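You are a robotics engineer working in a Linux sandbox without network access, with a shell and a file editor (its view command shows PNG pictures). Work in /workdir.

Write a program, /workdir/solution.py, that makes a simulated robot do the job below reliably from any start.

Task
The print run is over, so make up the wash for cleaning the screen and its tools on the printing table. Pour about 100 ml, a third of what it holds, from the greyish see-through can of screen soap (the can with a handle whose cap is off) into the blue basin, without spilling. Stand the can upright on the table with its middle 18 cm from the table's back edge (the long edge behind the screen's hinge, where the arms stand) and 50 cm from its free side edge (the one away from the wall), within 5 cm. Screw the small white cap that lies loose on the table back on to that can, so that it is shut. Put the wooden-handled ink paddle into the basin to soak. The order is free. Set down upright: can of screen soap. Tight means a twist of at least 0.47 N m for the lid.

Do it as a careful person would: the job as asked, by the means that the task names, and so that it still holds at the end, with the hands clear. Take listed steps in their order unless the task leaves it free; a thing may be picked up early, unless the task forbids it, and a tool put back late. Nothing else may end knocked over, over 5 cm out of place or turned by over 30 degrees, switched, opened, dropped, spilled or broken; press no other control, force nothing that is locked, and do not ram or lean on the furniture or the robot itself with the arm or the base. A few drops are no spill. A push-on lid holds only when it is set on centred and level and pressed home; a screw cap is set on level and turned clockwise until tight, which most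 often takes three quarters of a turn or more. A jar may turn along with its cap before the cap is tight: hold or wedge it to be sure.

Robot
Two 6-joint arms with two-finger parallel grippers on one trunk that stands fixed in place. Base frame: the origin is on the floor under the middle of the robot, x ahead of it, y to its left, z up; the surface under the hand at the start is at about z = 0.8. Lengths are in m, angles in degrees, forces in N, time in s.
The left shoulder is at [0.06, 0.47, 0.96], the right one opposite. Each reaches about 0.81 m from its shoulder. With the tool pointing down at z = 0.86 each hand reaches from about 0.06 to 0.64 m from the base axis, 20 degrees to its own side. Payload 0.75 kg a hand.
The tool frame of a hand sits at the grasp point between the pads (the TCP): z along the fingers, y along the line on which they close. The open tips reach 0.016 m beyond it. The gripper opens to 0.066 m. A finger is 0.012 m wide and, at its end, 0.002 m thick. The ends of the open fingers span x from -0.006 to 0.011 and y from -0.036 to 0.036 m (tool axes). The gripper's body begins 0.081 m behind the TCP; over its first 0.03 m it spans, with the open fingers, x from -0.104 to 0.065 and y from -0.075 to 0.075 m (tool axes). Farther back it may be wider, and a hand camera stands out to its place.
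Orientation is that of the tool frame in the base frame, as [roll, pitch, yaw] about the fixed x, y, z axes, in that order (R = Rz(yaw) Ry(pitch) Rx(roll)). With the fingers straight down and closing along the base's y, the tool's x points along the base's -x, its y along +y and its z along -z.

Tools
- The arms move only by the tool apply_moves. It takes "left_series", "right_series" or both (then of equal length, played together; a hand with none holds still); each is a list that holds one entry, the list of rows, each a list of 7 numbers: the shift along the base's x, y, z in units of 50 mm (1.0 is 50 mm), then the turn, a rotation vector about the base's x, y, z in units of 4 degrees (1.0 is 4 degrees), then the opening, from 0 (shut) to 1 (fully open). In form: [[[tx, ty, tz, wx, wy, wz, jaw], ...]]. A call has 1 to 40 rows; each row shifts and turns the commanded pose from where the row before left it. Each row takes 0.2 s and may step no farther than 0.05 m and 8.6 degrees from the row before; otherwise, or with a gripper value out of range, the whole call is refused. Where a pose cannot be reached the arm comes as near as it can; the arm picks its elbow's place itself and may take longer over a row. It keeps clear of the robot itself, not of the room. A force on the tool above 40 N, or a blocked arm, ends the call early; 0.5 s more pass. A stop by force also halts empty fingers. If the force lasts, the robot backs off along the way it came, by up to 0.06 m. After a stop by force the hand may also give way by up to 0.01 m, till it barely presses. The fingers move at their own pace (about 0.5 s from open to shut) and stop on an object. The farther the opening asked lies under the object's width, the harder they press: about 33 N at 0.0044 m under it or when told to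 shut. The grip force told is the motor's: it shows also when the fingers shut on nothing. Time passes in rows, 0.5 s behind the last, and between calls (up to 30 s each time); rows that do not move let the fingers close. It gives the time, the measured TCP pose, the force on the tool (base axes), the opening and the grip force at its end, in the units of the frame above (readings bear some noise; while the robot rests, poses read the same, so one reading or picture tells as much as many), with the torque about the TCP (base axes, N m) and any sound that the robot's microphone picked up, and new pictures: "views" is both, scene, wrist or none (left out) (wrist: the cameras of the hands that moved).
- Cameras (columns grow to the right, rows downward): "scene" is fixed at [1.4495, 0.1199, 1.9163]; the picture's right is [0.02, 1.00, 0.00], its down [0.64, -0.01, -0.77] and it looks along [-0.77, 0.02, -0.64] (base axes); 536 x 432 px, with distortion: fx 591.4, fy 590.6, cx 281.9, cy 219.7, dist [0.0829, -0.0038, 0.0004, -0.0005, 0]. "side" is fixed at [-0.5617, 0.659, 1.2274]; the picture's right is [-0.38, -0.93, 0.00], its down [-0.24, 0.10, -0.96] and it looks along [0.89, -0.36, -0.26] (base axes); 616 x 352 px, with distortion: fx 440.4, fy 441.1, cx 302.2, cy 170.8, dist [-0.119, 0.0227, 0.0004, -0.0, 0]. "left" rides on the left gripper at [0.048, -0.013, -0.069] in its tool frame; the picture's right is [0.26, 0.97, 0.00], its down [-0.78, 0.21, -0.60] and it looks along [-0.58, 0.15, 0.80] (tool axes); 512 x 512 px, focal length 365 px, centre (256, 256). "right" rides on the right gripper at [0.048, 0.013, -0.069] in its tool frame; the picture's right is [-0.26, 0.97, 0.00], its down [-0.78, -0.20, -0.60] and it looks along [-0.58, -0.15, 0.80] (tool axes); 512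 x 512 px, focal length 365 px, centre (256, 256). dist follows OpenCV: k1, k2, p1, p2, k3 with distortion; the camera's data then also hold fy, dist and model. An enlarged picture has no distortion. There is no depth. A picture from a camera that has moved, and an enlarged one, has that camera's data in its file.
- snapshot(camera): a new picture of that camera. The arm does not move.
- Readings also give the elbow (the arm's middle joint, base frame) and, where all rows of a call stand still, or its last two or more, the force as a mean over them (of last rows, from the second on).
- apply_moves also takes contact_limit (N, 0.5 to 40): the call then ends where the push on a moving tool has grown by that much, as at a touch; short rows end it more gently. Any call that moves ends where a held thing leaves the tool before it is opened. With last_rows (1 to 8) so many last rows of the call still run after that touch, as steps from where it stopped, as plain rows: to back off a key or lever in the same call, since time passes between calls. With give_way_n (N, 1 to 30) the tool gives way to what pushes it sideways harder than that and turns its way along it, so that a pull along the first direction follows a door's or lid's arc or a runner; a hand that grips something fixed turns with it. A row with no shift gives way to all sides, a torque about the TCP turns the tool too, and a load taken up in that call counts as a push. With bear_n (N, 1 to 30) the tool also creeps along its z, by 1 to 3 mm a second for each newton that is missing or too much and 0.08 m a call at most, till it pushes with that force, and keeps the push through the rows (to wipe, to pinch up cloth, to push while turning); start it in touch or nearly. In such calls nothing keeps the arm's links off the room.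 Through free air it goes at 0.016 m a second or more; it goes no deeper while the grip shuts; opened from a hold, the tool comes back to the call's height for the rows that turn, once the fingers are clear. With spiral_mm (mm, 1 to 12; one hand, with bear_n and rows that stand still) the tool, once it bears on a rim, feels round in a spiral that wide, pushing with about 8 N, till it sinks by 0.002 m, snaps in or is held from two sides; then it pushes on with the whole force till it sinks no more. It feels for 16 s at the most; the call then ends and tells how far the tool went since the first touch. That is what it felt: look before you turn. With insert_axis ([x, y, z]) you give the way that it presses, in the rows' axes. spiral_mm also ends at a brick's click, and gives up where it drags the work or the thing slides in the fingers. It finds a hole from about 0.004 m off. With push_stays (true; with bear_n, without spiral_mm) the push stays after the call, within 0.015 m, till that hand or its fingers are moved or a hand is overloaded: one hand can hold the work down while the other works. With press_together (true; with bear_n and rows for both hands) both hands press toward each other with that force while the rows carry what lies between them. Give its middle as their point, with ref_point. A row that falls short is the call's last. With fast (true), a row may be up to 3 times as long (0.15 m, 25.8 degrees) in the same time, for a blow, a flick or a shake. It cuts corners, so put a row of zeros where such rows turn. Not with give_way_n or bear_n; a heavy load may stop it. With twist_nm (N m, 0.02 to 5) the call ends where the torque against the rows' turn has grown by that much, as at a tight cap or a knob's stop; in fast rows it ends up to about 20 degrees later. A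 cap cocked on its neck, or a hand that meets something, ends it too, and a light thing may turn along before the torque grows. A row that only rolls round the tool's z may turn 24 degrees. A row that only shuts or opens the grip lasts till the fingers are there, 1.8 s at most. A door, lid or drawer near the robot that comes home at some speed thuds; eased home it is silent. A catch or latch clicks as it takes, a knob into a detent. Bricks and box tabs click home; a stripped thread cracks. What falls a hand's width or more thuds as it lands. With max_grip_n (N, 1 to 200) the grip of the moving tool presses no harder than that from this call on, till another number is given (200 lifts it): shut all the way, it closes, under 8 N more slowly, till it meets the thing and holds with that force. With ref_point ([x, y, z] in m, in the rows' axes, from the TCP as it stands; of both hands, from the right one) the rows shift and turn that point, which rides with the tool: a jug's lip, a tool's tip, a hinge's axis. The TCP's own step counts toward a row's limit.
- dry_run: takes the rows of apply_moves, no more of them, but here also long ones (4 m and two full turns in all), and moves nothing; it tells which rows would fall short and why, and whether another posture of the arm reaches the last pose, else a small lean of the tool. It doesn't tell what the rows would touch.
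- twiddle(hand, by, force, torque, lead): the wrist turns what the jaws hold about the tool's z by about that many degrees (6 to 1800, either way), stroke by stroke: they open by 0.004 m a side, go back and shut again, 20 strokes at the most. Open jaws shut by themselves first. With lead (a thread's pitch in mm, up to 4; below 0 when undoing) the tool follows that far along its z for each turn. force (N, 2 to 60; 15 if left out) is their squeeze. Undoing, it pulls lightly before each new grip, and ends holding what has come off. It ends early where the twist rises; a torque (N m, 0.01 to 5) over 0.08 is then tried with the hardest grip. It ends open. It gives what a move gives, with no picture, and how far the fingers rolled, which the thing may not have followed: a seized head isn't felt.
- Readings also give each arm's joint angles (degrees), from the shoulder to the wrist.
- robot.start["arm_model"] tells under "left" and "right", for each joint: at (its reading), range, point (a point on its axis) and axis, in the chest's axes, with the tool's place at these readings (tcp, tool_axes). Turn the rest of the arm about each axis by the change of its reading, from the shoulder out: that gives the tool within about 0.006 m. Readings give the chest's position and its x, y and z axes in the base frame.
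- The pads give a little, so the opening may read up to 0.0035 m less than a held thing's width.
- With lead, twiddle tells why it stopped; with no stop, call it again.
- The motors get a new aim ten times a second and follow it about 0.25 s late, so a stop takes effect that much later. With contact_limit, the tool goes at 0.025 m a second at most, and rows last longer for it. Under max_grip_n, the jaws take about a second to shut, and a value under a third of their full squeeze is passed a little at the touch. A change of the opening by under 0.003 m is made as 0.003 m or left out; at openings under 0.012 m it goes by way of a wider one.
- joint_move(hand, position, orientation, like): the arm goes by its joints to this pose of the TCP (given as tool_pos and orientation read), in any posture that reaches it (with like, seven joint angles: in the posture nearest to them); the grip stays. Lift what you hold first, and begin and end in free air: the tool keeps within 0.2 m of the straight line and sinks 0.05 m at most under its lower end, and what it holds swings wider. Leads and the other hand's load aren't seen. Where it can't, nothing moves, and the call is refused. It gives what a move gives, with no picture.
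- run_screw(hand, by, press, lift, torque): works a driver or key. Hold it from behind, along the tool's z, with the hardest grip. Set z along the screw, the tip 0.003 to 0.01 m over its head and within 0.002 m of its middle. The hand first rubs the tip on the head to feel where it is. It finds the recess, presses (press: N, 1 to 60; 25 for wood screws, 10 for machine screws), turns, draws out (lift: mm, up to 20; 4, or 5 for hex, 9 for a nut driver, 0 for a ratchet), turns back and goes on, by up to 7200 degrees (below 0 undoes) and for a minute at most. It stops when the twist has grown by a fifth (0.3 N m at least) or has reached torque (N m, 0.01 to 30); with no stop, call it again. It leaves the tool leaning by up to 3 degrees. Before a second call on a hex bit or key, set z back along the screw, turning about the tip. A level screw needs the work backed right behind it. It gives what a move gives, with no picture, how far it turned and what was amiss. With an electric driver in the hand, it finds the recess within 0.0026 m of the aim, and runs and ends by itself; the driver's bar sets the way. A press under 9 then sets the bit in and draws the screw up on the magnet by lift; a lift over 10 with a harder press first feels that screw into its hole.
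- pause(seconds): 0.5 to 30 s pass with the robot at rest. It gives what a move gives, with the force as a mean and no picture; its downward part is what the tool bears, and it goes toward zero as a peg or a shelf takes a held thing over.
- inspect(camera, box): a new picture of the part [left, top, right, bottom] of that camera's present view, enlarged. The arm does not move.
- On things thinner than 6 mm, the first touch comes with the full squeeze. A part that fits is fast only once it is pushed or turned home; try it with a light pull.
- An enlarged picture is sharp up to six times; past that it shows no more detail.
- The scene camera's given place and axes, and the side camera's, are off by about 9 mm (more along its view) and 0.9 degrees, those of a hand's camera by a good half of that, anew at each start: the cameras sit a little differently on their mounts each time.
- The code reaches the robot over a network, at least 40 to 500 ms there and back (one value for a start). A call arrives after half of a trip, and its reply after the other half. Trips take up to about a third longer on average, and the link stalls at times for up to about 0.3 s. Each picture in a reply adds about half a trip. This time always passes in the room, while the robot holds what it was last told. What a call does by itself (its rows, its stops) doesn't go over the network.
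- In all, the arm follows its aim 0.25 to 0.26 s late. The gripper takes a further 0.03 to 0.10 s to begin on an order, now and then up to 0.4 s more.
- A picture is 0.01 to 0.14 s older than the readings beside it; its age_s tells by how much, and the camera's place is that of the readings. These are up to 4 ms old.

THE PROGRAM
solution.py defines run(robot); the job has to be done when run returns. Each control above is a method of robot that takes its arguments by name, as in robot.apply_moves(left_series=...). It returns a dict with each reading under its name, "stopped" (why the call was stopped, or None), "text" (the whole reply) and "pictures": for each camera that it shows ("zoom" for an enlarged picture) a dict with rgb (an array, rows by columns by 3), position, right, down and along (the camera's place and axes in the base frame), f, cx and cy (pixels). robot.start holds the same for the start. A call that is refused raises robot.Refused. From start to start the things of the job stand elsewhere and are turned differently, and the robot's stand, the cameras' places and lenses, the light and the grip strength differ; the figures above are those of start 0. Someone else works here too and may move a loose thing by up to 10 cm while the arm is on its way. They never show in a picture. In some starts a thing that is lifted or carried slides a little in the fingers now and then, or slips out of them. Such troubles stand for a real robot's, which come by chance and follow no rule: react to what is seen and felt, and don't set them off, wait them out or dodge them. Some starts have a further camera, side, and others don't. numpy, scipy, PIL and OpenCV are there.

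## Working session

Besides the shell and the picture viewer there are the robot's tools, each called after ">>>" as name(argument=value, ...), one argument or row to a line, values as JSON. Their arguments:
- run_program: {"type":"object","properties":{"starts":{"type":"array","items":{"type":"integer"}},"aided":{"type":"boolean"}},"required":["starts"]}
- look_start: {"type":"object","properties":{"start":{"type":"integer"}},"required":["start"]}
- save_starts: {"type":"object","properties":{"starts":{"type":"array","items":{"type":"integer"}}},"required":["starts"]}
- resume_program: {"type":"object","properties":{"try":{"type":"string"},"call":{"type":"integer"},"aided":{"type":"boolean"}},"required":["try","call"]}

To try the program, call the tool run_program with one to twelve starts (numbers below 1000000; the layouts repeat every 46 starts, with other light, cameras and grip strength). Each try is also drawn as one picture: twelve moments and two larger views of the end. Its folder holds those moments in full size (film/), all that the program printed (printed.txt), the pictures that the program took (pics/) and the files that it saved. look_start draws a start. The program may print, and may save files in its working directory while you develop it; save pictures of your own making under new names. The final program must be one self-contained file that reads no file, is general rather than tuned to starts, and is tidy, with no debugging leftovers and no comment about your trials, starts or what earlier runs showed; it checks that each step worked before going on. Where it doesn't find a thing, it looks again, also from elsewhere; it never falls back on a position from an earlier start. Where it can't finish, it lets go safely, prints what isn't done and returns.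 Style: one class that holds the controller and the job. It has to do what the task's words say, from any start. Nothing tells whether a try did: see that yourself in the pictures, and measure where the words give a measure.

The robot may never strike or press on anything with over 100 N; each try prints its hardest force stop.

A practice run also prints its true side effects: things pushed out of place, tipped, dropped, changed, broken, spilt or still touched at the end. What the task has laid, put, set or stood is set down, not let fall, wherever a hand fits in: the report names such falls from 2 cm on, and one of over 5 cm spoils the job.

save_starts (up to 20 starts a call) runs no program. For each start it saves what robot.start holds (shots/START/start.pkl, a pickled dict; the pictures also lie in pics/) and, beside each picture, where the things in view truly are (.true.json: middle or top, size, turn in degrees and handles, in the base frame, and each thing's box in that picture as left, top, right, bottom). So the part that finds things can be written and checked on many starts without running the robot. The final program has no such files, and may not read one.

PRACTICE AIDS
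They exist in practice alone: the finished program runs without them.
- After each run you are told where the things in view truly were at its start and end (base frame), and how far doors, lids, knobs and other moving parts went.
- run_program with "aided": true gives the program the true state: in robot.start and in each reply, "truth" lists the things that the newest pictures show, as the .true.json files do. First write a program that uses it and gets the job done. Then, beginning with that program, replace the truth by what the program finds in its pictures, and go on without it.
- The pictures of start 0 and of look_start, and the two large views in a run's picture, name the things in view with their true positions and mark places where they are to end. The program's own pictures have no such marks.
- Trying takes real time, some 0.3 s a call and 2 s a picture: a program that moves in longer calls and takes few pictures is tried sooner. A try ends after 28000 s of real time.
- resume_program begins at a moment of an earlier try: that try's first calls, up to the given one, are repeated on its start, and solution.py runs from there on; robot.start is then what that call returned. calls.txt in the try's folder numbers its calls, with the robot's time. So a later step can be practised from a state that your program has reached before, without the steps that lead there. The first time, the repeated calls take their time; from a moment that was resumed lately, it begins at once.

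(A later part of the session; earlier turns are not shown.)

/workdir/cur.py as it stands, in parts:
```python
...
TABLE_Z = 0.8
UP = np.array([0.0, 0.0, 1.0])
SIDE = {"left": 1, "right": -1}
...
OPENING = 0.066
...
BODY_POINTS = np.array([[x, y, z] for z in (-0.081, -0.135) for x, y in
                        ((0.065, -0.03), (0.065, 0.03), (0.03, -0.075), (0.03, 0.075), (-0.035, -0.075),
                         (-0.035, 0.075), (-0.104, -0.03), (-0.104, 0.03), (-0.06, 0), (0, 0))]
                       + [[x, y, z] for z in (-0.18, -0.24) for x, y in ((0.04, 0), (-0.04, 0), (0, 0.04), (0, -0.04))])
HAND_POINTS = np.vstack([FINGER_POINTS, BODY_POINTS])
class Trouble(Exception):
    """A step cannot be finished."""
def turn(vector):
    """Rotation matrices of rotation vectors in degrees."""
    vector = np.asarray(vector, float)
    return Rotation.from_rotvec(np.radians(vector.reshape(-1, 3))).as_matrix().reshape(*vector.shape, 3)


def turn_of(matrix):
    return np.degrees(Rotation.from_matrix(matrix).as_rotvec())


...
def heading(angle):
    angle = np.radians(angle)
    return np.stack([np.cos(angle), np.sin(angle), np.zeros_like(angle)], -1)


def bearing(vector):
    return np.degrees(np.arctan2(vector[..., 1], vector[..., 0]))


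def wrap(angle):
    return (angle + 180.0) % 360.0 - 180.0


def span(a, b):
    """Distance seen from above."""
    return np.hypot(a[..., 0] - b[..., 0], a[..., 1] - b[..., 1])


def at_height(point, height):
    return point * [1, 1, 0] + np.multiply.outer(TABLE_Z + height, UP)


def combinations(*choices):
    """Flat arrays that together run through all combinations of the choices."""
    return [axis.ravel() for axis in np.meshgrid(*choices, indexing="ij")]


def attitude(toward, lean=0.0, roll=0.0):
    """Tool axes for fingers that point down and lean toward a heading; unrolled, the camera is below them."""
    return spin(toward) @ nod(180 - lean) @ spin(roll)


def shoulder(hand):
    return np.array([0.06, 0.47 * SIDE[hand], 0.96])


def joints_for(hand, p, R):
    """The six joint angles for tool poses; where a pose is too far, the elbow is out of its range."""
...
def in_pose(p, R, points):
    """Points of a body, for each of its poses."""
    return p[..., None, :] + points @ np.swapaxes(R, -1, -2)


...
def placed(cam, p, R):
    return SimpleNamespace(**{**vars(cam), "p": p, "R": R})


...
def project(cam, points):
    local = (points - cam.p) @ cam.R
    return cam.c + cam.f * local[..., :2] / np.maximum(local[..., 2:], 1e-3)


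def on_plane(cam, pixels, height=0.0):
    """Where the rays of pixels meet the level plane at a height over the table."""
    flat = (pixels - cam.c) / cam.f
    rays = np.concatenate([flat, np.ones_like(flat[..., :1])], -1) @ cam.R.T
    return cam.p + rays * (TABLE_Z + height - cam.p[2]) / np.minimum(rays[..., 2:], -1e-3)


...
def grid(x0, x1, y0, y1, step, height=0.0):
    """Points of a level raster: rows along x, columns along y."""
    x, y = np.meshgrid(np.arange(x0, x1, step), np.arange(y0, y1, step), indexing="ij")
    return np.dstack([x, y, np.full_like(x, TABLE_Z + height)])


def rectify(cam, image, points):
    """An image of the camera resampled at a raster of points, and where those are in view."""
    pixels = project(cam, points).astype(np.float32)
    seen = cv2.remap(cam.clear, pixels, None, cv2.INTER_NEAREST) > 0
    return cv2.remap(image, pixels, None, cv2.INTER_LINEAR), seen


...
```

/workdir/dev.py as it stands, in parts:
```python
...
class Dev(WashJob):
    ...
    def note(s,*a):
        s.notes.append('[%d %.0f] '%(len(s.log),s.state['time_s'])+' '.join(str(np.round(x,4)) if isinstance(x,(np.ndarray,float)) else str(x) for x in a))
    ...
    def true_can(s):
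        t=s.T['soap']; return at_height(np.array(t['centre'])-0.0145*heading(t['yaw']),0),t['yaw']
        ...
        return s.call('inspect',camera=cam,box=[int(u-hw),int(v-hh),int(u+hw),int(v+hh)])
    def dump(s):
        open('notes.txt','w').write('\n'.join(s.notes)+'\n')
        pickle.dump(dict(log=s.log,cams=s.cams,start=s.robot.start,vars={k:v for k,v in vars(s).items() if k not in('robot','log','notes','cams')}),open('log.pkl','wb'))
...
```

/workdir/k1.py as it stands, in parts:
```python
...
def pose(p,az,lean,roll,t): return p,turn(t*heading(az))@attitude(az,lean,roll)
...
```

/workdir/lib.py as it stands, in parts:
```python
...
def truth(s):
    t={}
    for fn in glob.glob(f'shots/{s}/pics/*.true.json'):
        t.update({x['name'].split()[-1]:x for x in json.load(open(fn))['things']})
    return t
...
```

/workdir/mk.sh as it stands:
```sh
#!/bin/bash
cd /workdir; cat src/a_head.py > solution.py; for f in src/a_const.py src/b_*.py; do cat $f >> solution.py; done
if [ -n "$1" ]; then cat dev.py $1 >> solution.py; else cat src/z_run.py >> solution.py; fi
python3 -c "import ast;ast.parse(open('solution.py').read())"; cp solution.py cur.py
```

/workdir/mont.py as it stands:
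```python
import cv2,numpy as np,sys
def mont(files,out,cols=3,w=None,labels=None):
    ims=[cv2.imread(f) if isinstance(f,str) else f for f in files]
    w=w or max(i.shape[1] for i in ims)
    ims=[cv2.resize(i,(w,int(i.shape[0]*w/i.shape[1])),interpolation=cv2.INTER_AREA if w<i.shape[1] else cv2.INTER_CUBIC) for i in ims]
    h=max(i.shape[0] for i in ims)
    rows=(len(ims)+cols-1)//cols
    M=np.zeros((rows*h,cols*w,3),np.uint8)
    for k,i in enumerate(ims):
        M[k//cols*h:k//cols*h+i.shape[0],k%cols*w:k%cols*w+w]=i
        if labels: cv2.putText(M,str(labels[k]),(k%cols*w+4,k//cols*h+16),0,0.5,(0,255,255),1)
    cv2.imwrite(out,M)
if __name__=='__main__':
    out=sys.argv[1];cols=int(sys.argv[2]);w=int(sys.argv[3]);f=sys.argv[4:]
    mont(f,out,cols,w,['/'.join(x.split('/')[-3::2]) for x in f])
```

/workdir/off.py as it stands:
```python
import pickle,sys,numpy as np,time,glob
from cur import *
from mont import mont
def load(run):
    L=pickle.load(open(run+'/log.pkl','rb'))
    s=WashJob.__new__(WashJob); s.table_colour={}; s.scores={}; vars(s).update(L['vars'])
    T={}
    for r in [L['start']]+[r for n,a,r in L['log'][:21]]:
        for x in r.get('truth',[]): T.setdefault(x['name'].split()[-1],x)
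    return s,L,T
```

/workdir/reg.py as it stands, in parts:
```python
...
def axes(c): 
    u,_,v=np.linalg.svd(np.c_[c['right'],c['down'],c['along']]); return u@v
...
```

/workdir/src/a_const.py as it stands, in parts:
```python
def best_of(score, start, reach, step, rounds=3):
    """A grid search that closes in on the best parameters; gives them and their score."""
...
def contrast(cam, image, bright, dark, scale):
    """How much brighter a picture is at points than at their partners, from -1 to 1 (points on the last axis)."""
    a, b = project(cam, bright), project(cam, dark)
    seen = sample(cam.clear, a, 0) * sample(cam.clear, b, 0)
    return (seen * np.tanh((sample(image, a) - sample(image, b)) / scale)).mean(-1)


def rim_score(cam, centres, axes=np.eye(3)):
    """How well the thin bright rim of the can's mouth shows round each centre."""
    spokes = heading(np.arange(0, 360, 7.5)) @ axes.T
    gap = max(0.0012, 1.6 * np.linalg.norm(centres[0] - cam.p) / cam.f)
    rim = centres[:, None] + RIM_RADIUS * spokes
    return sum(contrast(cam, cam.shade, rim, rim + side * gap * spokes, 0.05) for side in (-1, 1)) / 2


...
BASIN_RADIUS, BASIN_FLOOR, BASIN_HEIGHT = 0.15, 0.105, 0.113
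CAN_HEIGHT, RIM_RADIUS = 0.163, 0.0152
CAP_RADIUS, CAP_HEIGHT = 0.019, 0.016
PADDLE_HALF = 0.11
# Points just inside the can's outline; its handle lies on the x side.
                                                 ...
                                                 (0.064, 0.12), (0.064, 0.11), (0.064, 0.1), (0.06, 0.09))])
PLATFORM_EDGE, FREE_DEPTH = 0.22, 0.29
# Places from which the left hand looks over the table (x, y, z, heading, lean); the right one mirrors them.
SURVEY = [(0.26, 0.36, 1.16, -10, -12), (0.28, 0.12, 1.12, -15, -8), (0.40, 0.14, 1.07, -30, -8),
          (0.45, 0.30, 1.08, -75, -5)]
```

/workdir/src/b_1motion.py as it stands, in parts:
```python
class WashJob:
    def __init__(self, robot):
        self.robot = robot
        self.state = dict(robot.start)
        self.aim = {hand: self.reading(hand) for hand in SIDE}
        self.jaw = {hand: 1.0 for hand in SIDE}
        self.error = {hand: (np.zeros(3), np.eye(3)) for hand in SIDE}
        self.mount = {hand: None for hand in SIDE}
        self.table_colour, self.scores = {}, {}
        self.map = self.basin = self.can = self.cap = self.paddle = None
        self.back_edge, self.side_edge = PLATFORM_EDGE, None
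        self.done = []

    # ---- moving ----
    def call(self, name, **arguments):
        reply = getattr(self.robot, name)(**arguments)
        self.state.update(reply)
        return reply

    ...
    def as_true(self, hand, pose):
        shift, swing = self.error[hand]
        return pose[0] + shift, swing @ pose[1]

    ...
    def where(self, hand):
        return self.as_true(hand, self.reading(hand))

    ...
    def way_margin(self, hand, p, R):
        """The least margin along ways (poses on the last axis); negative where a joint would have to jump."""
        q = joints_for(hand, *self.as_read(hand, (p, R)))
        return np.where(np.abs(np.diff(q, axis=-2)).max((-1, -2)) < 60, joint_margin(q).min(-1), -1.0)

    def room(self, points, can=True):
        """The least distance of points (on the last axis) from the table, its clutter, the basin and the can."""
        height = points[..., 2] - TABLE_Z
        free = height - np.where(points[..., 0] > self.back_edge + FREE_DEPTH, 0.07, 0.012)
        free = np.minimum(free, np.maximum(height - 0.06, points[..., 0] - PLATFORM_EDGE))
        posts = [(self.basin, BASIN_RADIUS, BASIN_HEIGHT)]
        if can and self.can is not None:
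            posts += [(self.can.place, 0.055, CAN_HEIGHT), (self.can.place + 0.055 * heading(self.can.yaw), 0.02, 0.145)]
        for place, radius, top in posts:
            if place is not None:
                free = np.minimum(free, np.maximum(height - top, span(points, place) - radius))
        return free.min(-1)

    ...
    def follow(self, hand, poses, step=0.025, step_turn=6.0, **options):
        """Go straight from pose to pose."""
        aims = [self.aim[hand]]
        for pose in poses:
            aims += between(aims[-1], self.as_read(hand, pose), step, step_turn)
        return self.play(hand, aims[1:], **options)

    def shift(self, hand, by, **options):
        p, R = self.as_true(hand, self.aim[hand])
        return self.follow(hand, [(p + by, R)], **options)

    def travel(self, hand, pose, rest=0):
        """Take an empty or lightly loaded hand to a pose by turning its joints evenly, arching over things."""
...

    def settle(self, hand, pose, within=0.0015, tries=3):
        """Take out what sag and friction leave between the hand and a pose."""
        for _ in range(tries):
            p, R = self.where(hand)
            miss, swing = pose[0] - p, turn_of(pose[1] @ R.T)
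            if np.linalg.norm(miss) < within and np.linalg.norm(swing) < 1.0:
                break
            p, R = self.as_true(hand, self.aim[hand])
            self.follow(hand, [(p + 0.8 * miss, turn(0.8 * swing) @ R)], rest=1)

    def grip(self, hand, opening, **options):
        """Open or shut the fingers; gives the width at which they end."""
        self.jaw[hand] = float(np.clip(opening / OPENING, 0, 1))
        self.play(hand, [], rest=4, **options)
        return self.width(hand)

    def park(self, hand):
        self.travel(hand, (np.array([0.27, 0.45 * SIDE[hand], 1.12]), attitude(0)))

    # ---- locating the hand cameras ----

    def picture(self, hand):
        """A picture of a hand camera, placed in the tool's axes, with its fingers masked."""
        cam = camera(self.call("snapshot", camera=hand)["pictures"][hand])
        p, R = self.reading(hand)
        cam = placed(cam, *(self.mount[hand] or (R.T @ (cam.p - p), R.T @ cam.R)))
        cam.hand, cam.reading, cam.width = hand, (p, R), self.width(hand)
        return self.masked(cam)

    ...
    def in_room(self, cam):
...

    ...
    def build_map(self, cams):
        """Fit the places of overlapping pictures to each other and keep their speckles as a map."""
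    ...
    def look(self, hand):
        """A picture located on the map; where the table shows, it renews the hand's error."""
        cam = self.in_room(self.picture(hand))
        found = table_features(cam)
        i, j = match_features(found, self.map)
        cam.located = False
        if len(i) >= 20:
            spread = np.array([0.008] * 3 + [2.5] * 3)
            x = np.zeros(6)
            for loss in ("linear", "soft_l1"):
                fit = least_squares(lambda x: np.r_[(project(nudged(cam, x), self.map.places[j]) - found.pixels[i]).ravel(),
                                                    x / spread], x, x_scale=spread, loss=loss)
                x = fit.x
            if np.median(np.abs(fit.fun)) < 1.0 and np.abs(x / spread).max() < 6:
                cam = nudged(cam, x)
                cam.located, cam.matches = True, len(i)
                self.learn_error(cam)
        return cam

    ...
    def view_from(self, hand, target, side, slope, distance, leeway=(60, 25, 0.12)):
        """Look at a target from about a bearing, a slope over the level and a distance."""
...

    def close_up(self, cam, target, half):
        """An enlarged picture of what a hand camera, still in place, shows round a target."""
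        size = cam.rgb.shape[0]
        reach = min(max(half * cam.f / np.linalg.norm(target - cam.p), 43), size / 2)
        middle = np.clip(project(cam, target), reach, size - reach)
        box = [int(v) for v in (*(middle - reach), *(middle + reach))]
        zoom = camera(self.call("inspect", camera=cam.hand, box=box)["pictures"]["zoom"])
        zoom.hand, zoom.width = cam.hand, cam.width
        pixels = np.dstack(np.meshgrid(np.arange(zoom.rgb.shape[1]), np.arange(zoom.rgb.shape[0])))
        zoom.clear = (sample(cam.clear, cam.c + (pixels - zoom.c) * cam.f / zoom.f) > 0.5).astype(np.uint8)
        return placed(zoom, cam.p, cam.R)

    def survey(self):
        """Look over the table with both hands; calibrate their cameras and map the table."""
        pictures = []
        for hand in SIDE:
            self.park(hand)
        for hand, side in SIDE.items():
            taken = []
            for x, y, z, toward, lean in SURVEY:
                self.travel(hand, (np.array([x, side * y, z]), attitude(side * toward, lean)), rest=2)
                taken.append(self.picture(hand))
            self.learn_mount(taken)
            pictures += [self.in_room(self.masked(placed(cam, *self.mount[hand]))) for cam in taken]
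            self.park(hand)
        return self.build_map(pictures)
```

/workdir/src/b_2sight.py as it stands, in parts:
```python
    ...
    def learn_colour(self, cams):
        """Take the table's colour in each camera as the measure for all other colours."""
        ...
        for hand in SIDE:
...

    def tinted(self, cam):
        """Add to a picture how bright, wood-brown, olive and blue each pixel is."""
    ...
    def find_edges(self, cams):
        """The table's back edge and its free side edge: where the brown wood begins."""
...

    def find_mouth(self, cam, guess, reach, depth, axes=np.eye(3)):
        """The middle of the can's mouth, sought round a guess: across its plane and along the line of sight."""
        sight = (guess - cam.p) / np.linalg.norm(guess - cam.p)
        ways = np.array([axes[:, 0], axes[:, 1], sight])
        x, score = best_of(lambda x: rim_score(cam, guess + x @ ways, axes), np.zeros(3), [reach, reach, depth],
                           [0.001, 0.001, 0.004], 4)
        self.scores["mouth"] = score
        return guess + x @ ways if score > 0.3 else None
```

```bash
cd /workdir && python3 - <<'E'
p='/workdir/src/a_const.py'; s=open(p).read()
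s=s.replace('''def rim_score(cam, centres, axes=np.eye(3)):
    """How well the thin bright rim of the can's mouth shows round each centre."""
    spokes = heading(np.arange(0, 360, 7.5)) @ axes.T
    gap = max(0.0012, 1.6 * np.linalg.norm(centres[0] - cam.p) / cam.f)
    rim = centres[:, None] + RIM_RADIUS * spokes
    return sum(contrast(cam, cam.shade, rim, rim + side * gap * spokes, 0.05) for side in (-1, 1)) / 2
''','''def find_circle(cam, circle, guess, reach, depth, axes=np.eye(3)):
    """The middle of a circle, sought round a guess across its plane and along the line of sight; None if unseen.

    A circle is pairs of radii, each the radius of a bright ring and of a darker one, and the least contrast.
    """
    pairs, scale = circle
    spokes = heading(np.arange(0, 360, 7.5)) @ axes.T
    ways = np.array([axes[:, 0], axes[:, 1], (guess - cam.p) / np.linalg.norm(guess - cam.p)])

    def score(x):
        middles = (guess + x @ ways)[:, None]
        return np.mean([contrast(cam, cam.shade, middles + a * spokes, middles + b * spokes, scale) for a, b in pairs], 0)

    x, best = best_of(score, np.zeros(3), [reach, reach, depth], [0.001, 0.001, 0.004], 4)
    cam.score = best
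    return guess + x @ ways if best > 0.4 else None
''')
s=s.replace('''CAN_HEIGHT, RIM_RADIUS = 0.163, 0.0152
CAP_RADIUS, CAP_HEIGHT = 0.019, 0.016
''','''CAN_HEIGHT, CAN_RADIUS, NECK_WIDTH = 0.163, 0.055, 0.03
CAP_RADIUS, CAP_HEIGHT = 0.019, 0.016
MOUTH_RIM = [(0.0152, 0.014), (0.0152, 0.0164)], 0.05
CAP_TOP = [(0.018, 0.02)], 0.4
GOAL = np.array([0.18, 0.5, 0])
''')
s=s.replace('''PLATFORM_EDGE, FREE_DEPTH''','''# Grips on the can's neck, all closing along a level line: lean, roll, height of the TCP. The last is the one to pour with.
NECK_GRIPS = np.array([(0, 180, 0.161), (20, 0, 0.161), (20, 180, 0.161), (40, 180, 0.16), (60, 180, 0.157),
                       (75, 180, 0.154)])
TURNS = np.arange(0, 360, 15)
LIFT, SAG = 0.04, 0.035
PLATFORM_EDGE, FREE_DEPTH''')
open(p,'w').write(s)

p='/workdir/src/b_2sight.py'; s=open(p).read()
i=s.index('    def find_mouth(')
s=s[:i]+'''    def take_stock(self, cams):
        """Find the things that are still loose on the table in a set of located pictures."""
        for name in ("basin", "can", "paddle", "cap"):
            if name not in self.stowed:
                setattr(self, name, getattr(self, "find_" + name)(cams))

    def look_round(self):
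        """Look over the whole table anew."""
        cams = []
        for hand in SIDE:
            self.park(hand)
        for hand, side in SIDE.items():
            for x, y, z, toward, lean in SURVEY:
                self.travel(hand, (np.array([x, side * y, z]), attitude(side * toward, lean)), rest=2)
                cams.append(self.look(hand))
            self.park(hand)
        self.take_stock([cam for cam in cams if cam.located])

'''
open(p,'w').write(s)

p='/workdir/src/b_1motion.py'; s=open(p).read()
s=s.replace("        self.done = []\n","        self.stowed, self.done = set(), []\n        self.capped = False\n")
i=s.index('    def settle('); j=s.index('    def grip(')
s=s[:i]+'''    def reach(self, hand, pose, within=0.0015, tries=5, step=0.015):
        """Go straight to a pose and take out what sag and friction leave between the hand and it."""
        for _ in range(tries):
            p, R = self.where(hand)
            miss, swing = pose[0] - p, turn_of(pose[1] @ R.T)
            if np.linalg.norm(miss) < within and np.linalg.norm(swing) < 600 * within:
                return True
            p, R = self.as_true(hand, self.aim[hand])
            gain = 1.0 if np.linalg.norm(miss) > 0.012 else 0.8
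            self.follow(hand, [(p + gain * miss, turn(gain * swing) @ R)], step=step, rest=1)
        return False

'''+s[j:]
s=s.replace('''        cam = self.in_room(self.picture(hand))
        found =''','''        cam = self.tinted(self.in_room(self.picture(hand)))
        found =''')
s=s.replace("        return placed(zoom, cam.p, cam.R)","        return self.tinted(placed(zoom, cam.p, cam.R))")
s=s.replace("        return self.build_map(pictures)\n",'''        cams = self.build_map(pictures)
        self.learn_colour(cams)
        cams = [self.tinted(cam) for cam in cams]
        self.find_edges(cams)
        self.take_stock(cams)
        return cams
''')
s=s.replace("(self.can.place, 0.055, CAN_HEIGHT)","(self.can.place, CAN_RADIUS, CAN_HEIGHT)")
open(p,'w').write(s)
E
cat > src/b_3can.py <<'E'
    # ---- moving the can ----

    def table_place(self, offsets):
        return np.array([self.back_edge, self.side_edge, TABLE_Z]) + offsets

    def clear_of_cap(self, places):
        return np.full(len(places), 1.0) if self.cap is None else span(places, self.cap)

    def clear_of_paddle(self, places):
        if self.paddle is None:
            return np.full(len(places), 1.0)
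        line = self.paddle.place + np.linspace(-PADDLE_HALF, PADDLE_HALF, 9)[:, None] * heading(self.paddle.yaw)
        return span(places[:, None], line).min(1)

    def free_places(self):
        """Places on the table where the can could stand."""
        x, y = combinations(np.arange(-0.1, 0.061, 0.02), np.arange(-0.28, 0.081, 0.02))
        places = self.table_place(GOAL + np.column_stack([x, y, 0 * x]))
        return places[(span(places, self.basin) > BASIN_RADIUS + 0.08) & (self.clear_of_cap(places) > 0.09)
                      & (self.clear_of_paddle(places) > 0.085)]

    def neck_pose(self, place, toward, kind):
        lean, roll, height = NECK_GRIPS[kind].T
        return at_height(place, height + 0.002 * self.capped), attitude(toward, lean, roll)

    @staticmethod
    def hover(p, R):
        """The place over a grip from which the whole hand is higher than the can."""
        lowest = in_pose(p, R, HAND_POINTS)[..., 2].min(-1)
        return p + np.multiply.outer(TABLE_Z + CAN_HEIGHT + 0.035 - lowest, UP)

    def ease(self, hand, p, R, can=True):
        """A cost for ways of the hand (poses on the last axis): infinite if out of reach or too near to things."""
        margin, room = self.way_margin(hand, p, R), self.room(in_pose(p, R, BODY_POINTS), can).min(-1)
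        return np.where((margin > 7) & (room > 0.025), 3 / np.clip(margin, 7, 30) + 0.008 / np.clip(room, 0.02, 0.06), np.inf)

    def grip_costs(self, hand, places):
        """Costs by place, turn of the can, and heading and kind of the grip as the can stands now."""
        n, toward, kind = combinations(np.arange(len(places)), TURNS, np.arange(len(NECK_GRIPS)))
        p, R = self.neck_pose(places[n], toward, kind)
        way = np.stack([p, p + (LIFT + SAG) * UP, self.hover(p, R)], 1)
        costs = self.ease(hand, way, np.stack([R] * 3, 1), can=False).reshape(len(places), len(TURNS), -1)
        handle = np.abs(wrap(self.can.yaw - TURNS))[:, None]
        beside = (handle < 62) | ((handle > 130) & (NECK_GRIPS[:, 0] <= 40))
        return np.stack([np.roll(costs, -k, 1) for k in range(len(TURNS))], 1) + np.where(beside, 0, np.inf)

    def carry_way(self, toward, kind, place, swing):
        """Poses of the hand while the lifted can goes to a place and turns by an angle."""
        share = np.linspace(0, 1, 13)
        spots = self.can.place + share[:, None] * (place - self.can.place)[..., None, :]
        p, R = self.neck_pose(spots, np.expand_dims(toward, -1) + share * np.expand_dims(swing, -1),
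                              np.expand_dims(kind, -1).T)
        return p + LIFT * UP, R

    def plan_move(self, wanted, hands):
        """The next move toward a wanted stand of the can: hand, heading and kind of grip, place, turn.

        wanted gives the costs by place and turn. None if the can stands well already.
        """
        places = np.vstack([self.can.place, self.free_places()])
        grips = {hand: self.grip_costs(hand, places) for hand in SIDE}
        cost = wanted(places, grips) + np.zeros(len(TURNS))
        if np.isfinite(cost[0, 0]):
            return None
        effort = span(places, self.can.place)[:, None] + np.abs(wrap(TURNS)) / 1000
        for _ in range(3):
            moves = []
            for hand in hands:
                total = (cost + effort)[..., None, None] + grips[hand] + grips[hand][0, 0]
                order = np.argsort(total, None)[:min(1500, np.isfinite(total).sum())]
                n, k, j, kind = np.unravel_index(order, total.shape)
                for swing in (TURNS[k], TURNS[k] - 360) if len(order) else ():
                    p, R = self.carry_way(TURNS[j], kind, places[n], swing)
                    sums = total.flat[order] + self.ease(hand, p, R, can=False) + self.ease(hand, p + SAG * UP, R, can=False)
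                    sums[span(p, self.basin).min(1) < min(BASIN_RADIUS + 0.075, span(self.can.place, self.basin))] = np.inf
                    m = sums.argmin()
                    moves.append((sums[m], hand, TURNS[j[m]], kind[m], places[n[m]], swing[m]))
            if moves and np.isfinite(min(move[0] for move in moves)):
                return min(moves, key=lambda move: move[0])[1:]
            onward = [np.where(np.isfinite(grips[hand][0, 0]), np.inf, (cost[..., None, None] + grips[hand]).min((0, 1)))
                      + grips[hand] for hand in hands]
            cost = np.minimum(cost, np.min(onward, (0, 3, 4)) + 1)
        raise Trouble("there is no way to move the can to where it is needed")

    def find_top(self, cam, reach):
        """The middle of the can's mouth, or of its cap, near where it is thought to be."""
        guess = at_height(self.can.place, CAN_HEIGHT + 0.003 * self.capped)
        top = find_circle(cam, CAP_TOP if self.capped else MOUTH_RIM, guess, reach, 0.004 if cam.located else 0.02)
        if top is not None and cam.located:
            self.can.place = at_height(top, 0)
        return top

    def take_can(self, hand, toward, kind):
        """Grip the can by its neck. False if it is no longer where it was seen, or the grip fails."""
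        p, R = self.neck_pose(self.can.place, toward, kind)
        below = p - at_height(self.can.place, CAN_HEIGHT + 0.003 * self.capped)
        self.travel(hand, (self.hover(p, R), R), rest=2)
        for rise, reach in ((0.035, 0.022), (0.0, 0.012), (0.0, 0.008)):
            top = self.find_top(self.look(hand), reach)
            if top is None:
                break
            self.reach(hand, (top + below + rise * UP, R), tries=1 if rise else 4)
        else:
            self.held = SimpleNamespace(top=-R.T @ below, axes=self.where(hand)[1].T, aim=self.aim[hand],
                                        reading=self.reading(hand))
            width = self.grip(hand, 0)
            if abs(width - (2 * CAP_RADIUS if self.capped else NECK_WIDTH)) < 0.004:
                return True
        self.let_go(hand)
        return False

    def let_go(self, hand):
        self.grip(hand, OPENING)
        p, R = self.where(hand)
        self.reach(hand, (np.maximum(p, self.hover(p, R)), R), tries=1)

    def slide(self, hand):
        """How far the can has sunk in the fingers; infinite where its mouth is not to be seen there."""
        cam = self.tinted(self.picture(hand))
        cam.clear[:] = 1
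        top = find_circle(cam, MOUTH_RIM, self.held.top, 0.012, 0.016, self.held.axes)
        self.scores["slide"] = cam.score, top is not None and (top - self.held.top) @ self.held.axes * 1e3
        return np.inf if top is None else (self.held.top - top) @ self.held.axes[:, 2]

    def lift_can(self, hand, height):
        """Raise the can by a height, whatever the arm sags. False if it has left the fingers."""
        goal = self.where(hand)[0][2] + height
        for _ in range(4):
            missing = goal - self.where(hand)[0][2]
            if missing < 0.008 or not self.holds(hand):
                break
            self.shift(hand, (missing + 0.01) * UP, step=0.015, rest=1)
        return self.holds(hand)

    def holds(self, hand):
        return self.jaw[hand] == 0 and self.width(hand) > 0.008

    def carry(self, hand, poses, **options):
        """Follow poses with a load: the aim stays above them by as much as the arm sags now."""
        sag = (self.aim[hand][0] - self.reading(hand)[0])[2]
        return self.follow(hand, [(p + np.clip(sag, 0, 0.045) * UP, R) for p, R in poses], step=0.02, step_turn=5.0, **options)

    def set_can_down(self, hand, pose):
        """Lower the can until the table has taken its weight, and let go."""
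        self.look(hand)
        p, R = self.where(hand)
        aim_p, aim_R = self.as_true(hand, self.aim[hand])
        over = np.r_[(aim_p + pose[0] - p)[:2], aim_p[2]]
        self.follow(hand, [(over, aim_R)], step=0.015)
        lag = (self.held.aim[0] - self.held.reading[0])[2]
        self.follow(hand, [(np.r_[over[:2], pose[0][2] + lag - 0.003], pose[1])], step=0.008, rest=2)
        self.can.place = at_height(self.where(hand)[0], 0)
        self.let_go(hand)

    def can_stands(self, hand):
        return self.find_top(self.look(hand), 0.022) is not None

    def arrange(self, wanted, hands=tuple(SIDE)):
        """Move the can, in as many steps as it takes, until it stands as wanted."""
        for _ in range(7):
            self.need("can")
            move = self.plan_move(wanted, hands)
            if move is None:
                return
            hand, toward, kind, place, swing = move
            self.make_room_for(hand)
            moved = self.take_can(hand, toward, kind)
            if moved:
                way = list(zip(*self.carry_way(toward, kind, place, swing)))
                if self.lift_can(hand, LIFT) and self.carry(hand, way, rest=1):
                    self.can.yaw += swing
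                else:
                    moved = False
                p, R = way[-1] if moved else self.where(hand)
                self.set_can_down(hand, (self.neck_pose(p, 0, kind)[0], R))
            if not (moved and self.can_stands(hand)):
                self.look_round()
        raise Trouble("the can did not get to where it is needed")

    def need(self, *names):
        """Make sure that things are known, looking again where they are not."""
        for _ in range(2):
            if any(getattr(self, name) is None for name in names):
                self.look_round()
        for name in names:
            if getattr(self, name) is None:
                raise Trouble(f"the {name} is not to be found")

    def make_room_for(self, hand):
        self.park(*(set(SIDE) - {hand}))

E
cat > src/b_4pour.py <<'E'
    # ---- pouring ----

    def pour_pose(self, toward, side, tilt):
        """The hand over the basin, the can tipped sideways by a tilt, its lowest corner clear of the rim."""
        angle = np.radians(tilt)
        height = np.maximum(0.225, 0.15 + 0.155 * np.cos(angle) + 0.05 * np.sin(angle))
        place = self.basin - 0.02 * np.expand_dims(side, -1) * heading(toward + 90)
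        lean, roll, _ = NECK_GRIPS[-1]
        return at_height(place, height), turn(-np.expand_dims(side * tilt, -1) * heading(toward)) @ attitude(toward, lean, roll)

    def pour_costs(self, places, grips):
        """Costs of the stands from which the left hand can take the can to pour, coming from its outer side."""
        across = wrap(TURNS - bearing(places - shoulder("left"))[:, None]) < 0
        turned = np.stack([np.roll(across, -k, 1) for k in range(len(TURNS))], 1)
        return np.where(turned, grips["left"][..., -1], np.inf)

    def plan_pour(self):
        """Heading of the grip, and heading and side of the pour."""
        places = self.can.place[None]
        costs = self.pour_costs(places, {"left": self.grip_costs("left", places)})[0, 0]
        j, toward, side = combinations(np.arange(len(TURNS)), np.arange(-105, -29, 7.5), (-1, 1))
        p, R = self.pour_pose(toward[:, None], side[:, None], np.arange(0, 111, 10))
        over_p, over_R = self.carry_way(TURNS[j], np.full_like(j, -1), p[:, 0], wrap(toward - TURNS[j]))
        over_p[..., 2] = p[:, :1, 2]
        costs = costs[j] + self.ease("left", np.hstack([over_p, p]) + SAG * UP, np.hstack([over_R, R]), can=False)
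        costs += 0.1 * (side > 0) + np.abs(toward + 70) / 500
        if not np.isfinite(costs.min()):
            raise Trouble("the left arm cannot tip the can over the basin")
        return TURNS[j[costs.argmin()]], toward[costs.argmin()], side[costs.argmin()]

    def pool_radius(self, cam):
        """The radius of the round pool on the basin's floor."""
        x, y, _ = self.basin
        points = grid(x - 0.12, x + 0.12, y - 0.12, y + 0.12, 0.0012, 0.005)
        blue, seen = rectify(cam, cam.blue, points)
        at_rim = on_plane(cam, project(cam, points), BASIN_HEIGHT)
        seen &= span(at_rim, self.basin) < BASIN_RADIUS - 0.016
        points, wet = points[seen], -blue[seen]

        def gains(middle):
            return np.bincount((span(points, middle) / 0.0005).astype(int), wet, 240)[:240].cumsum()

        middle, _ = best_of(lambda x: np.array([gains(middle).max() for middle in x]), self.basin[:2], [0.008] * 2, [0.004] * 2)
        return 0.0005 * gains(middle).argmax()

    def tilt(self, hand):
        """How far the held can is tipped."""
        return np.degrees(np.arccos((self.where(hand)[1] @ self.held.axes)[2, 2]))

E
cat > e9.py <<'E'
def experiment(s):
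    s.views=s.survey(); h='left'; s.zs=[]; s.truths(); 
    def pourable(places,grips): return s.pour_costs(places,grips).min(2)-np.minimum(s.clear_of_cap(places),0.16)[:,None]*3-np.minimum(s.clear_of_paddle(places),0.16)[:,None]*3
    s.arrange(pourable); s.truths(); s.park(h)
    def level(tag):
        t=at_height(s.can.place,0.05)
        for side in(-165,-75):
            c=s.view_from('right',t,side,22,0.2,(30,10,0.12))
            if c is not None: s.zs.append((tag,s.can.place,s.can.yaw,c,s.close_up(c,t,0.07)))
        s.park('right')
    level('full')
    grip,toward,side=s.plan_pour(); s.note('pour plan',grip,toward,side)
    if not s.take_can(h,grip,-1): return
    home=s.where(h); s.note('slide',s.slide(h),s.scores['slide'])
    p,R=s.pour_pose(toward,side,0); way=list(zip(*s.carry_way(grip,-1,p,wrap(toward-grip))))
    way=[(np.r_[q[:2],p[2]],Q) for q,Q in way]
    s.lift_can(h,p[2]-home[0][2]); s.note('slide',s.slide(h),s.scores['slide'])
    s.carry(h,way,rest=1); s.note('slide',s.slide(h),s.scores['slide']); s.st(h)
    c=s.view_from('right',s.basin,-115,52,0.5,(25,12,0.2)); s.note('eye',c.p,c.located); s.st('right')
    s.carry(h,[s.pour_pose(toward,side,t) for t in range(10,71,10)],rest=1); s.note('slide',s.slide(h),s.scores['slide']); s.st(h)
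    sag=s.as_true(h,s.aim[h])[0]-s.pour_pose(toward,side,70)[0]
    stop=(0.075,0.09,0.1,0.104)[int(abs(s.T['basin']['yaw']))%4]
    for t in range(76,112,2):
        p,R=s.pour_pose(toward,side,t); s.follow(h,[(p+sag,R)],step_turn=2); last=-1
        for i in range(5):
            z=s.close_up(c,at_height(s.basin,0.02),0.15); r=s.pool_radius(z); s.zs.append(('pool',t,s.tilt(h),None,z))
            s.note('pool',t,round(s.tilt(h),1),s.T['soap']['tilt'],round(r*1e3,1))
            if r<0.012 or r-last<0.0011: break
            last=r; s.call('pause',seconds=0.8)
        if r>0.012 and t%4==0: s.note('slide',s.slide(h),s.scores['slide'])
        if r>stop: break
    s.follow(h,[(p+sag,R) for p,R in [s.pour_pose(toward,side,t) for t in range(80,-1,-10)]],step=0.02,step_turn=5)
    z=s.close_up(c,at_height(s.basin,0.02),0.15); s.note('pool end',s.pool_radius(z)); s.zs.append(('pool',0,0,None,z))
    s.note('slide',s.slide(h),s.scores['slide']); s.park('right')
    s.carry(h,way[::-1]+[(home[0]+LIFT*UP,home[1])],rest=1); s.note('slide',s.slide(h),s.scores['slide'])
    s.set_can_down(h,home); s.note(s.can_stands(h)); s.truths(); s.park(h)
    level('after')
E
python3 - <<'E'
p='/workdir/dev.py'; s=open(p).read()
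s=s.replace('''    def dump(s):''','''    def truths(s):
        if not s.T: return
        mm=lambda a,b: None if a is None else np.round((a-b)[:2]*1e3).astype(int)
        ax,yaw=s.true_can(); p=s.paddle
        s.note('ERR basin',mm(s.basin,s.T['basin']['centre']),'can',s.can and (mm(s.can.place,ax),round(wrap(s.can.yaw-yaw))),'at',ax,yaw,'tilt',s.T['soap']['tilt'],'pad',p and (mm(p.place,s.T['paddle']['centre']),round(wrap(p.yaw-s.T['paddle']['yaw']))),'cap',mm(s.cap,s.T['lid']['centre']) if 'lid' in s.T else s.cap)
    def plan_move(s,*a):
        m=super().plan_move(*a); s.note('MOVE',m); return m
    def find_top(s,cam,reach):
        t=super().find_top(cam,reach); s.note('top',t,round(cam.score,2)); return t
    def take_can(s,h,*a):
        r=super().take_can(h,*a); s.st(h,'TAKE %s'%r); return r
    def let_go(s,h):
        s.st(h,'letgo'); super().let_go(h)
    def look_round(s):
        s.note('LOOKROUND'); super().look_round(); s.truths()
    def dump(s):
        def thin(c):
            if c is not None:
                for k in('shade','bright','wood','olive','blue'): vars(c).pop(k,None)
        for c in [c for k,c in s.cams]+getattr(s,'views',[])+[c for z in getattr(s,'zs',[]) for c in z[3:]]: thin(c)
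        for n,a,r in s.log: r.pop('pictures',None)
        s.state.pop('pictures',None)''')
open(p,'w').write(s)
p='/workdir/src/b_1motion.py'; s=open(p).read()
s=s.replace('''    def park(self, hand):
        self.travel(hand, (np.array([0.27, 0.45 * SIDE[hand], 1.12]), attitude(0)))''','''    def park(self, hand):
        place = np.array([0.27, 0.45 * SIDE[hand], 1.12])
        if np.linalg.norm(self.where(hand)[0] - place) > 0.04:
            self.travel(hand, (place, attitude(0)))''')
open(p,'w').write(s)
E
./mk.sh e9.py
cat > q8.py <<'E'
from off import *
from lib import truth
s,L,T=load('runs/012_start14'); s.capped=False; s.error={h:(np.zeros(3),np.eye(3)) for h in SIDE}
for st in range(46):
    T=truth(st); k=T['table']['top']; s.back_edge=k[0]-.125; s.side_edge=k[1]-.6; s.basin=at_height(np.array(T['basin']['centre']),0)
    t=T['soap']; s.can=SimpleNamespace(place=at_height(np.array(t['centre'])-0.0145*heading(t['yaw']),0),yaw=t['yaw'])
    s.paddle=SimpleNamespace(place=at_height(np.array(T['paddle']['centre']),0),yaw=T['paddle']['yaw']); s.cap=s.table_place(np.array([.15,.36,0]))
    def pourable(places,grips): return s.pour_costs(places,grips).min(2)-np.minimum(s.clear_of_cap(places),0.16)[:,None]*3-np.minimum(s.clear_of_paddle(places),0.16)[:,None]*3
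    out=[]; t0=time.time()
    try:
      for i in range(4):
        m=s.plan_move(pourable,list(SIDE))
        if m is None: break
        out.append('%s %d k%d (%.2f,%.2f) %d'%(m[0][0],m[1],m[2],*(m[3]-s.table_place(0))[:2],m[4])); s.can.place=m[3]; s.can.yaw+=m[4]
      out.append(str([int(v) for v in s.plan_pour()]))
    except Trouble as e: out.append(str(e))
    print(st,' | '.join(out),round(time.time()-t0,1))
E
python3 q8.py
```

```text
0 l 345 k3 (0.18,0.50) 30 | [240, -67, -1] 0.3
1 l 345 k3 (0.22,0.52) 15 | [255, -67, -1] 0.3
2 the left arm cannot tip the can over the basin 0.2
3 l 330 k1 (0.18,0.53) -45 | l 15 k1 (0.16,0.46) -75 | [300, -67, -1] 0.5
4 r 30 k3 (0.08,0.26) -105 | the left arm cannot tip the can over the basin 0.4
5 r 15 k5 (0.22,0.42) -30 | [285, -67, -1] 0.3
6 l 30 k1 (0.20,0.50) -90 | [285, -67, -1] 0.5
7 [255, -67, -1] 0.2
8 l 0 k3 (0.24,0.48) 0 | [270, -67, -1] 0.4
9 r 75 k3 (0.24,0.42) -15 | the left arm cannot tip the can over the basin 0.2
10 l 330 k1 (0.20,0.50) -30 | [285, -67, -1] 0.5
11 [285, -67, -1] 0.2
12 r 60 k1 (0.22,0.44) -30 | [285, -67, -1] 0.3
13 l 345 k3 (0.24,0.46) 0 | [285, -67, -1] 0.4
14 [285, -60, -1] 0.2
15 l 0 k3 (0.24,0.48) 0 | [270, -67, -1] 0.3
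16 [285, -67, -1] 0.2
17 [285, -67, -1] 0.1
18 l 15 k1 (0.24,0.50) -75 | [285, -67, -1] 0.4
19 l 300 k1 (0.14,0.50) 90 | [225, -67, -1] 0.4
20 r 60 k3 (0.08,0.30) 90 | the left arm cannot tip the can over the basin 0.3
21 r 15 k3 (0.16,0.52) 15 | [240, -67, -1] 0.3
22 l 315 k1 (0.20,0.54) 0 | [285, -67, -1] 0.4
23 l 315 k1 (0.18,0.48) 15 | [240, -67, -1] 0.3
24 r 75 k5 (0.22,0.42) 0 | r 45 k1 (0.08,0.26) -120 | the left arm cannot tip the can over the basin 0.4
25 r 30 k5 (0.16,0.22) -75 | the left arm cannot tip the can over the basin 0.3
26 [270, -67, -1] 0.1
27 l 330 k3 (0.14,0.54) 75 | [225, -67, -1] 0.3
28 l 30 k4 (0.24,0.38) -60 | [300, -75, -1] 0.4
29 l 345 k3 (0.22,0.50) 15 | [255, -67, -1] 0.3
30 l 345 k3 (0.24,0.44) 0 | [285, -67, -1] 0.4
31 l 345 k3 (0.22,0.50) 30 | [255, -67, -1] 0.3
32 [270, -67, -1] 0.2
33 r 90 k1 (0.24,0.34) -105 | the left arm cannot tip the can over the basin 0.3
34 [285, -67, -1] 0.2
35 the left arm cannot tip the can over the basin 0.2
36 r 75 k5 (0.22,0.30) 0 | r 90 k1 (0.22,0.30) -105 | the left arm cannot tip the can over the basin 0.4
37 l 270 k1 (0.12,0.50) 90 | the left arm cannot tip the can over the basin 0.4
38 r 90 k5 (0.24,0.34) -15 | r 30 k3 (0.18,0.22) -90 | [285, -67, -1] 0.5
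39 [285, -67, -1] 0.1
40 l 300 k1 (0.18,0.48) 60 | [240, -67, -1] 0.3
41 l 0 k1 (0.22,0.50) -60 | [285, -67, -1] 0.5
42 l 285 k3 (0.22,0.50) 0 | [285, -67, -1] 0.4
43 r 60 k1 (0.18,0.46) -60 | the left arm cannot tip the can over the basin 0.3
44 l 315 k1 (0.24,0.48) 0 | [270, -67, -1] 0.4
45 r 15 k4 (0.24,0.42) -15 | [285, -67, -1] 0.2
```

```bash
cd /workdir && cat > q9.py <<'E'
from off import *
s,L,T=load('runs/012_start14'); s.capped=False; s.error={h:(np.zeros(3),np.eye(3)) for h in SIDE}
for pl in ([.52,.08],[.5,-.14],[.35,-.21],[.56,-.05],[.45,-.1]):
  print(pl,round(float(bearing(np.array([*pl,0])-shoulder('left')))))
  for z in (.154,.23,.28,.34):
    print('  ',z,[ '%d:%d'%(a,s.margin('left',at_height(np.array([*pl,0]),z),attitude(a,75,180))) for a in range(-120,-29,15)])
for pl in ([.43,.25],[.4,.48],[.46,.4]):
  print(pl,round(float(bearing(np.array([*pl,0])-shoulder('left')))))
  for z in (.34,):
    print('  ',z,[ '%d:%d'%(a,s.margin('left',at_height(np.array([*pl,0]),z),attitude(a,75,180))) for a in range(-120,-29,15)])
print(joints_for('left',at_height(np.array([.52,.08,0]),.34),attitude(-75,75,180)))
E
python3 q9.py
```

```text
[0.52, 0.08] -40
   0.154 ['-120:-1', '-105:16', '-90:26', '-75:33', '-60:22', '-45:4', '-30:16']
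   0.23 ['-120:-8', '-105:21', '-90:32', '-75:34', '-60:17', '-45:3', '-30:7']
   0.28 ['-120:-8', '-105:22', '-90:35', '-75:34', '-60:15', '-45:-3', '-30:3']
   0.34 ['-120:-8', '-105:12', '-90:36', '-75:36', '-60:16', '-45:-3', '-30:3']
[0.5, -0.14] -54
   0.154 ['-120:-8', '-105:-8', '-90:-8', '-75:9', '-60:-4', '-45:0', '-30:7']
   0.23 ['-120:-8', '-105:-8', '-90:-8', '-75:12', '-60:0', '-45:2', '-30:10']
   0.28 ['-120:-8', '-105:-8', '-90:-8', '-75:6', '-60:6', '-45:9', '-30:-8']
   0.34 ['-120:-8', '-105:-8', '-90:-8', '-75:-8', '-60:-8', '-45:-8', '-30:-8']
[0.35, -0.21] -67
   0.154 ['-120:-8', '-105:-1', '-90:11', '-75:0', '-60:-1', '-45:12', '-30:0']
   0.23 ['-120:-8', '-105:-8', '-90:16', '-75:0', '-60:-1', '-45:16', '-30:-8']
   0.28 ['-120:-8', '-105:-8', '-90:15', '-75:5', '-60:4', '-45:17', '-30:-8']
   0.34 ['-120:-8', '-105:-8', '-90:-8', '-75:12', '-60:9', '-45:-8', '-30:-8']
[0.56, -0.05] -46
   0.154 ['-120:-8', '-105:-8', '-90:0', '-75:13', '-60:7', '-45:-2', '-30:9']
   0.23 ['-120:-8', '-105:-8', '-90:-8', '-75:18', '-60:6', '-45:-10', '-30:9']
   0.28 ['-120:-8', '-105:-8', '-90:-8', '-75:19', '-60:9', '-45:-2', '-30:12']
   0.34 ['-120:-8', '-105:-8', '-90:-8', '-75:-8', '-60:17', '-45:-5', '-30:19']
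[0.45, -0.1] -56
   0.154 ['-120:-8', '-105:6', '-90:17', '-75:15', '-60:3', '-45:7', '-30:21']
   0.23 ['-120:-8', '-105:9', '-90:23', '-75:13', '-60:-5', '-45:2', '-30:21']
   0.28 ['-120:-8', '-105:-8', '-90:24', '-75:14', '-60:-4', '-45:3', '-30:23']
   0.34 ['-120:-8', '-105:-8', '-90:17', '-75:19', '-60:3', '-45:9', '-30:27']
[0.43, 0.25] -31
   0.34 ['-120:10', '-105:24', '-90:39', '-75:54', '-60:35', '-45:12', '-30:-9']
[0.4, 0.48] 2
   0.34 ['-120:-15', '-105:-5', '-90:6', '-75:17', '-60:29', '-45:44', '-30:41']
[0.46, 0.4] -10
   0.34 ['-120:-7', '-105:5', '-90:18', '-75:31', '-60:47', '-45:45', '-30:23']
[-26.3856  20.0363  75.6043 -74.9548  48.6282 -95.7622]
```

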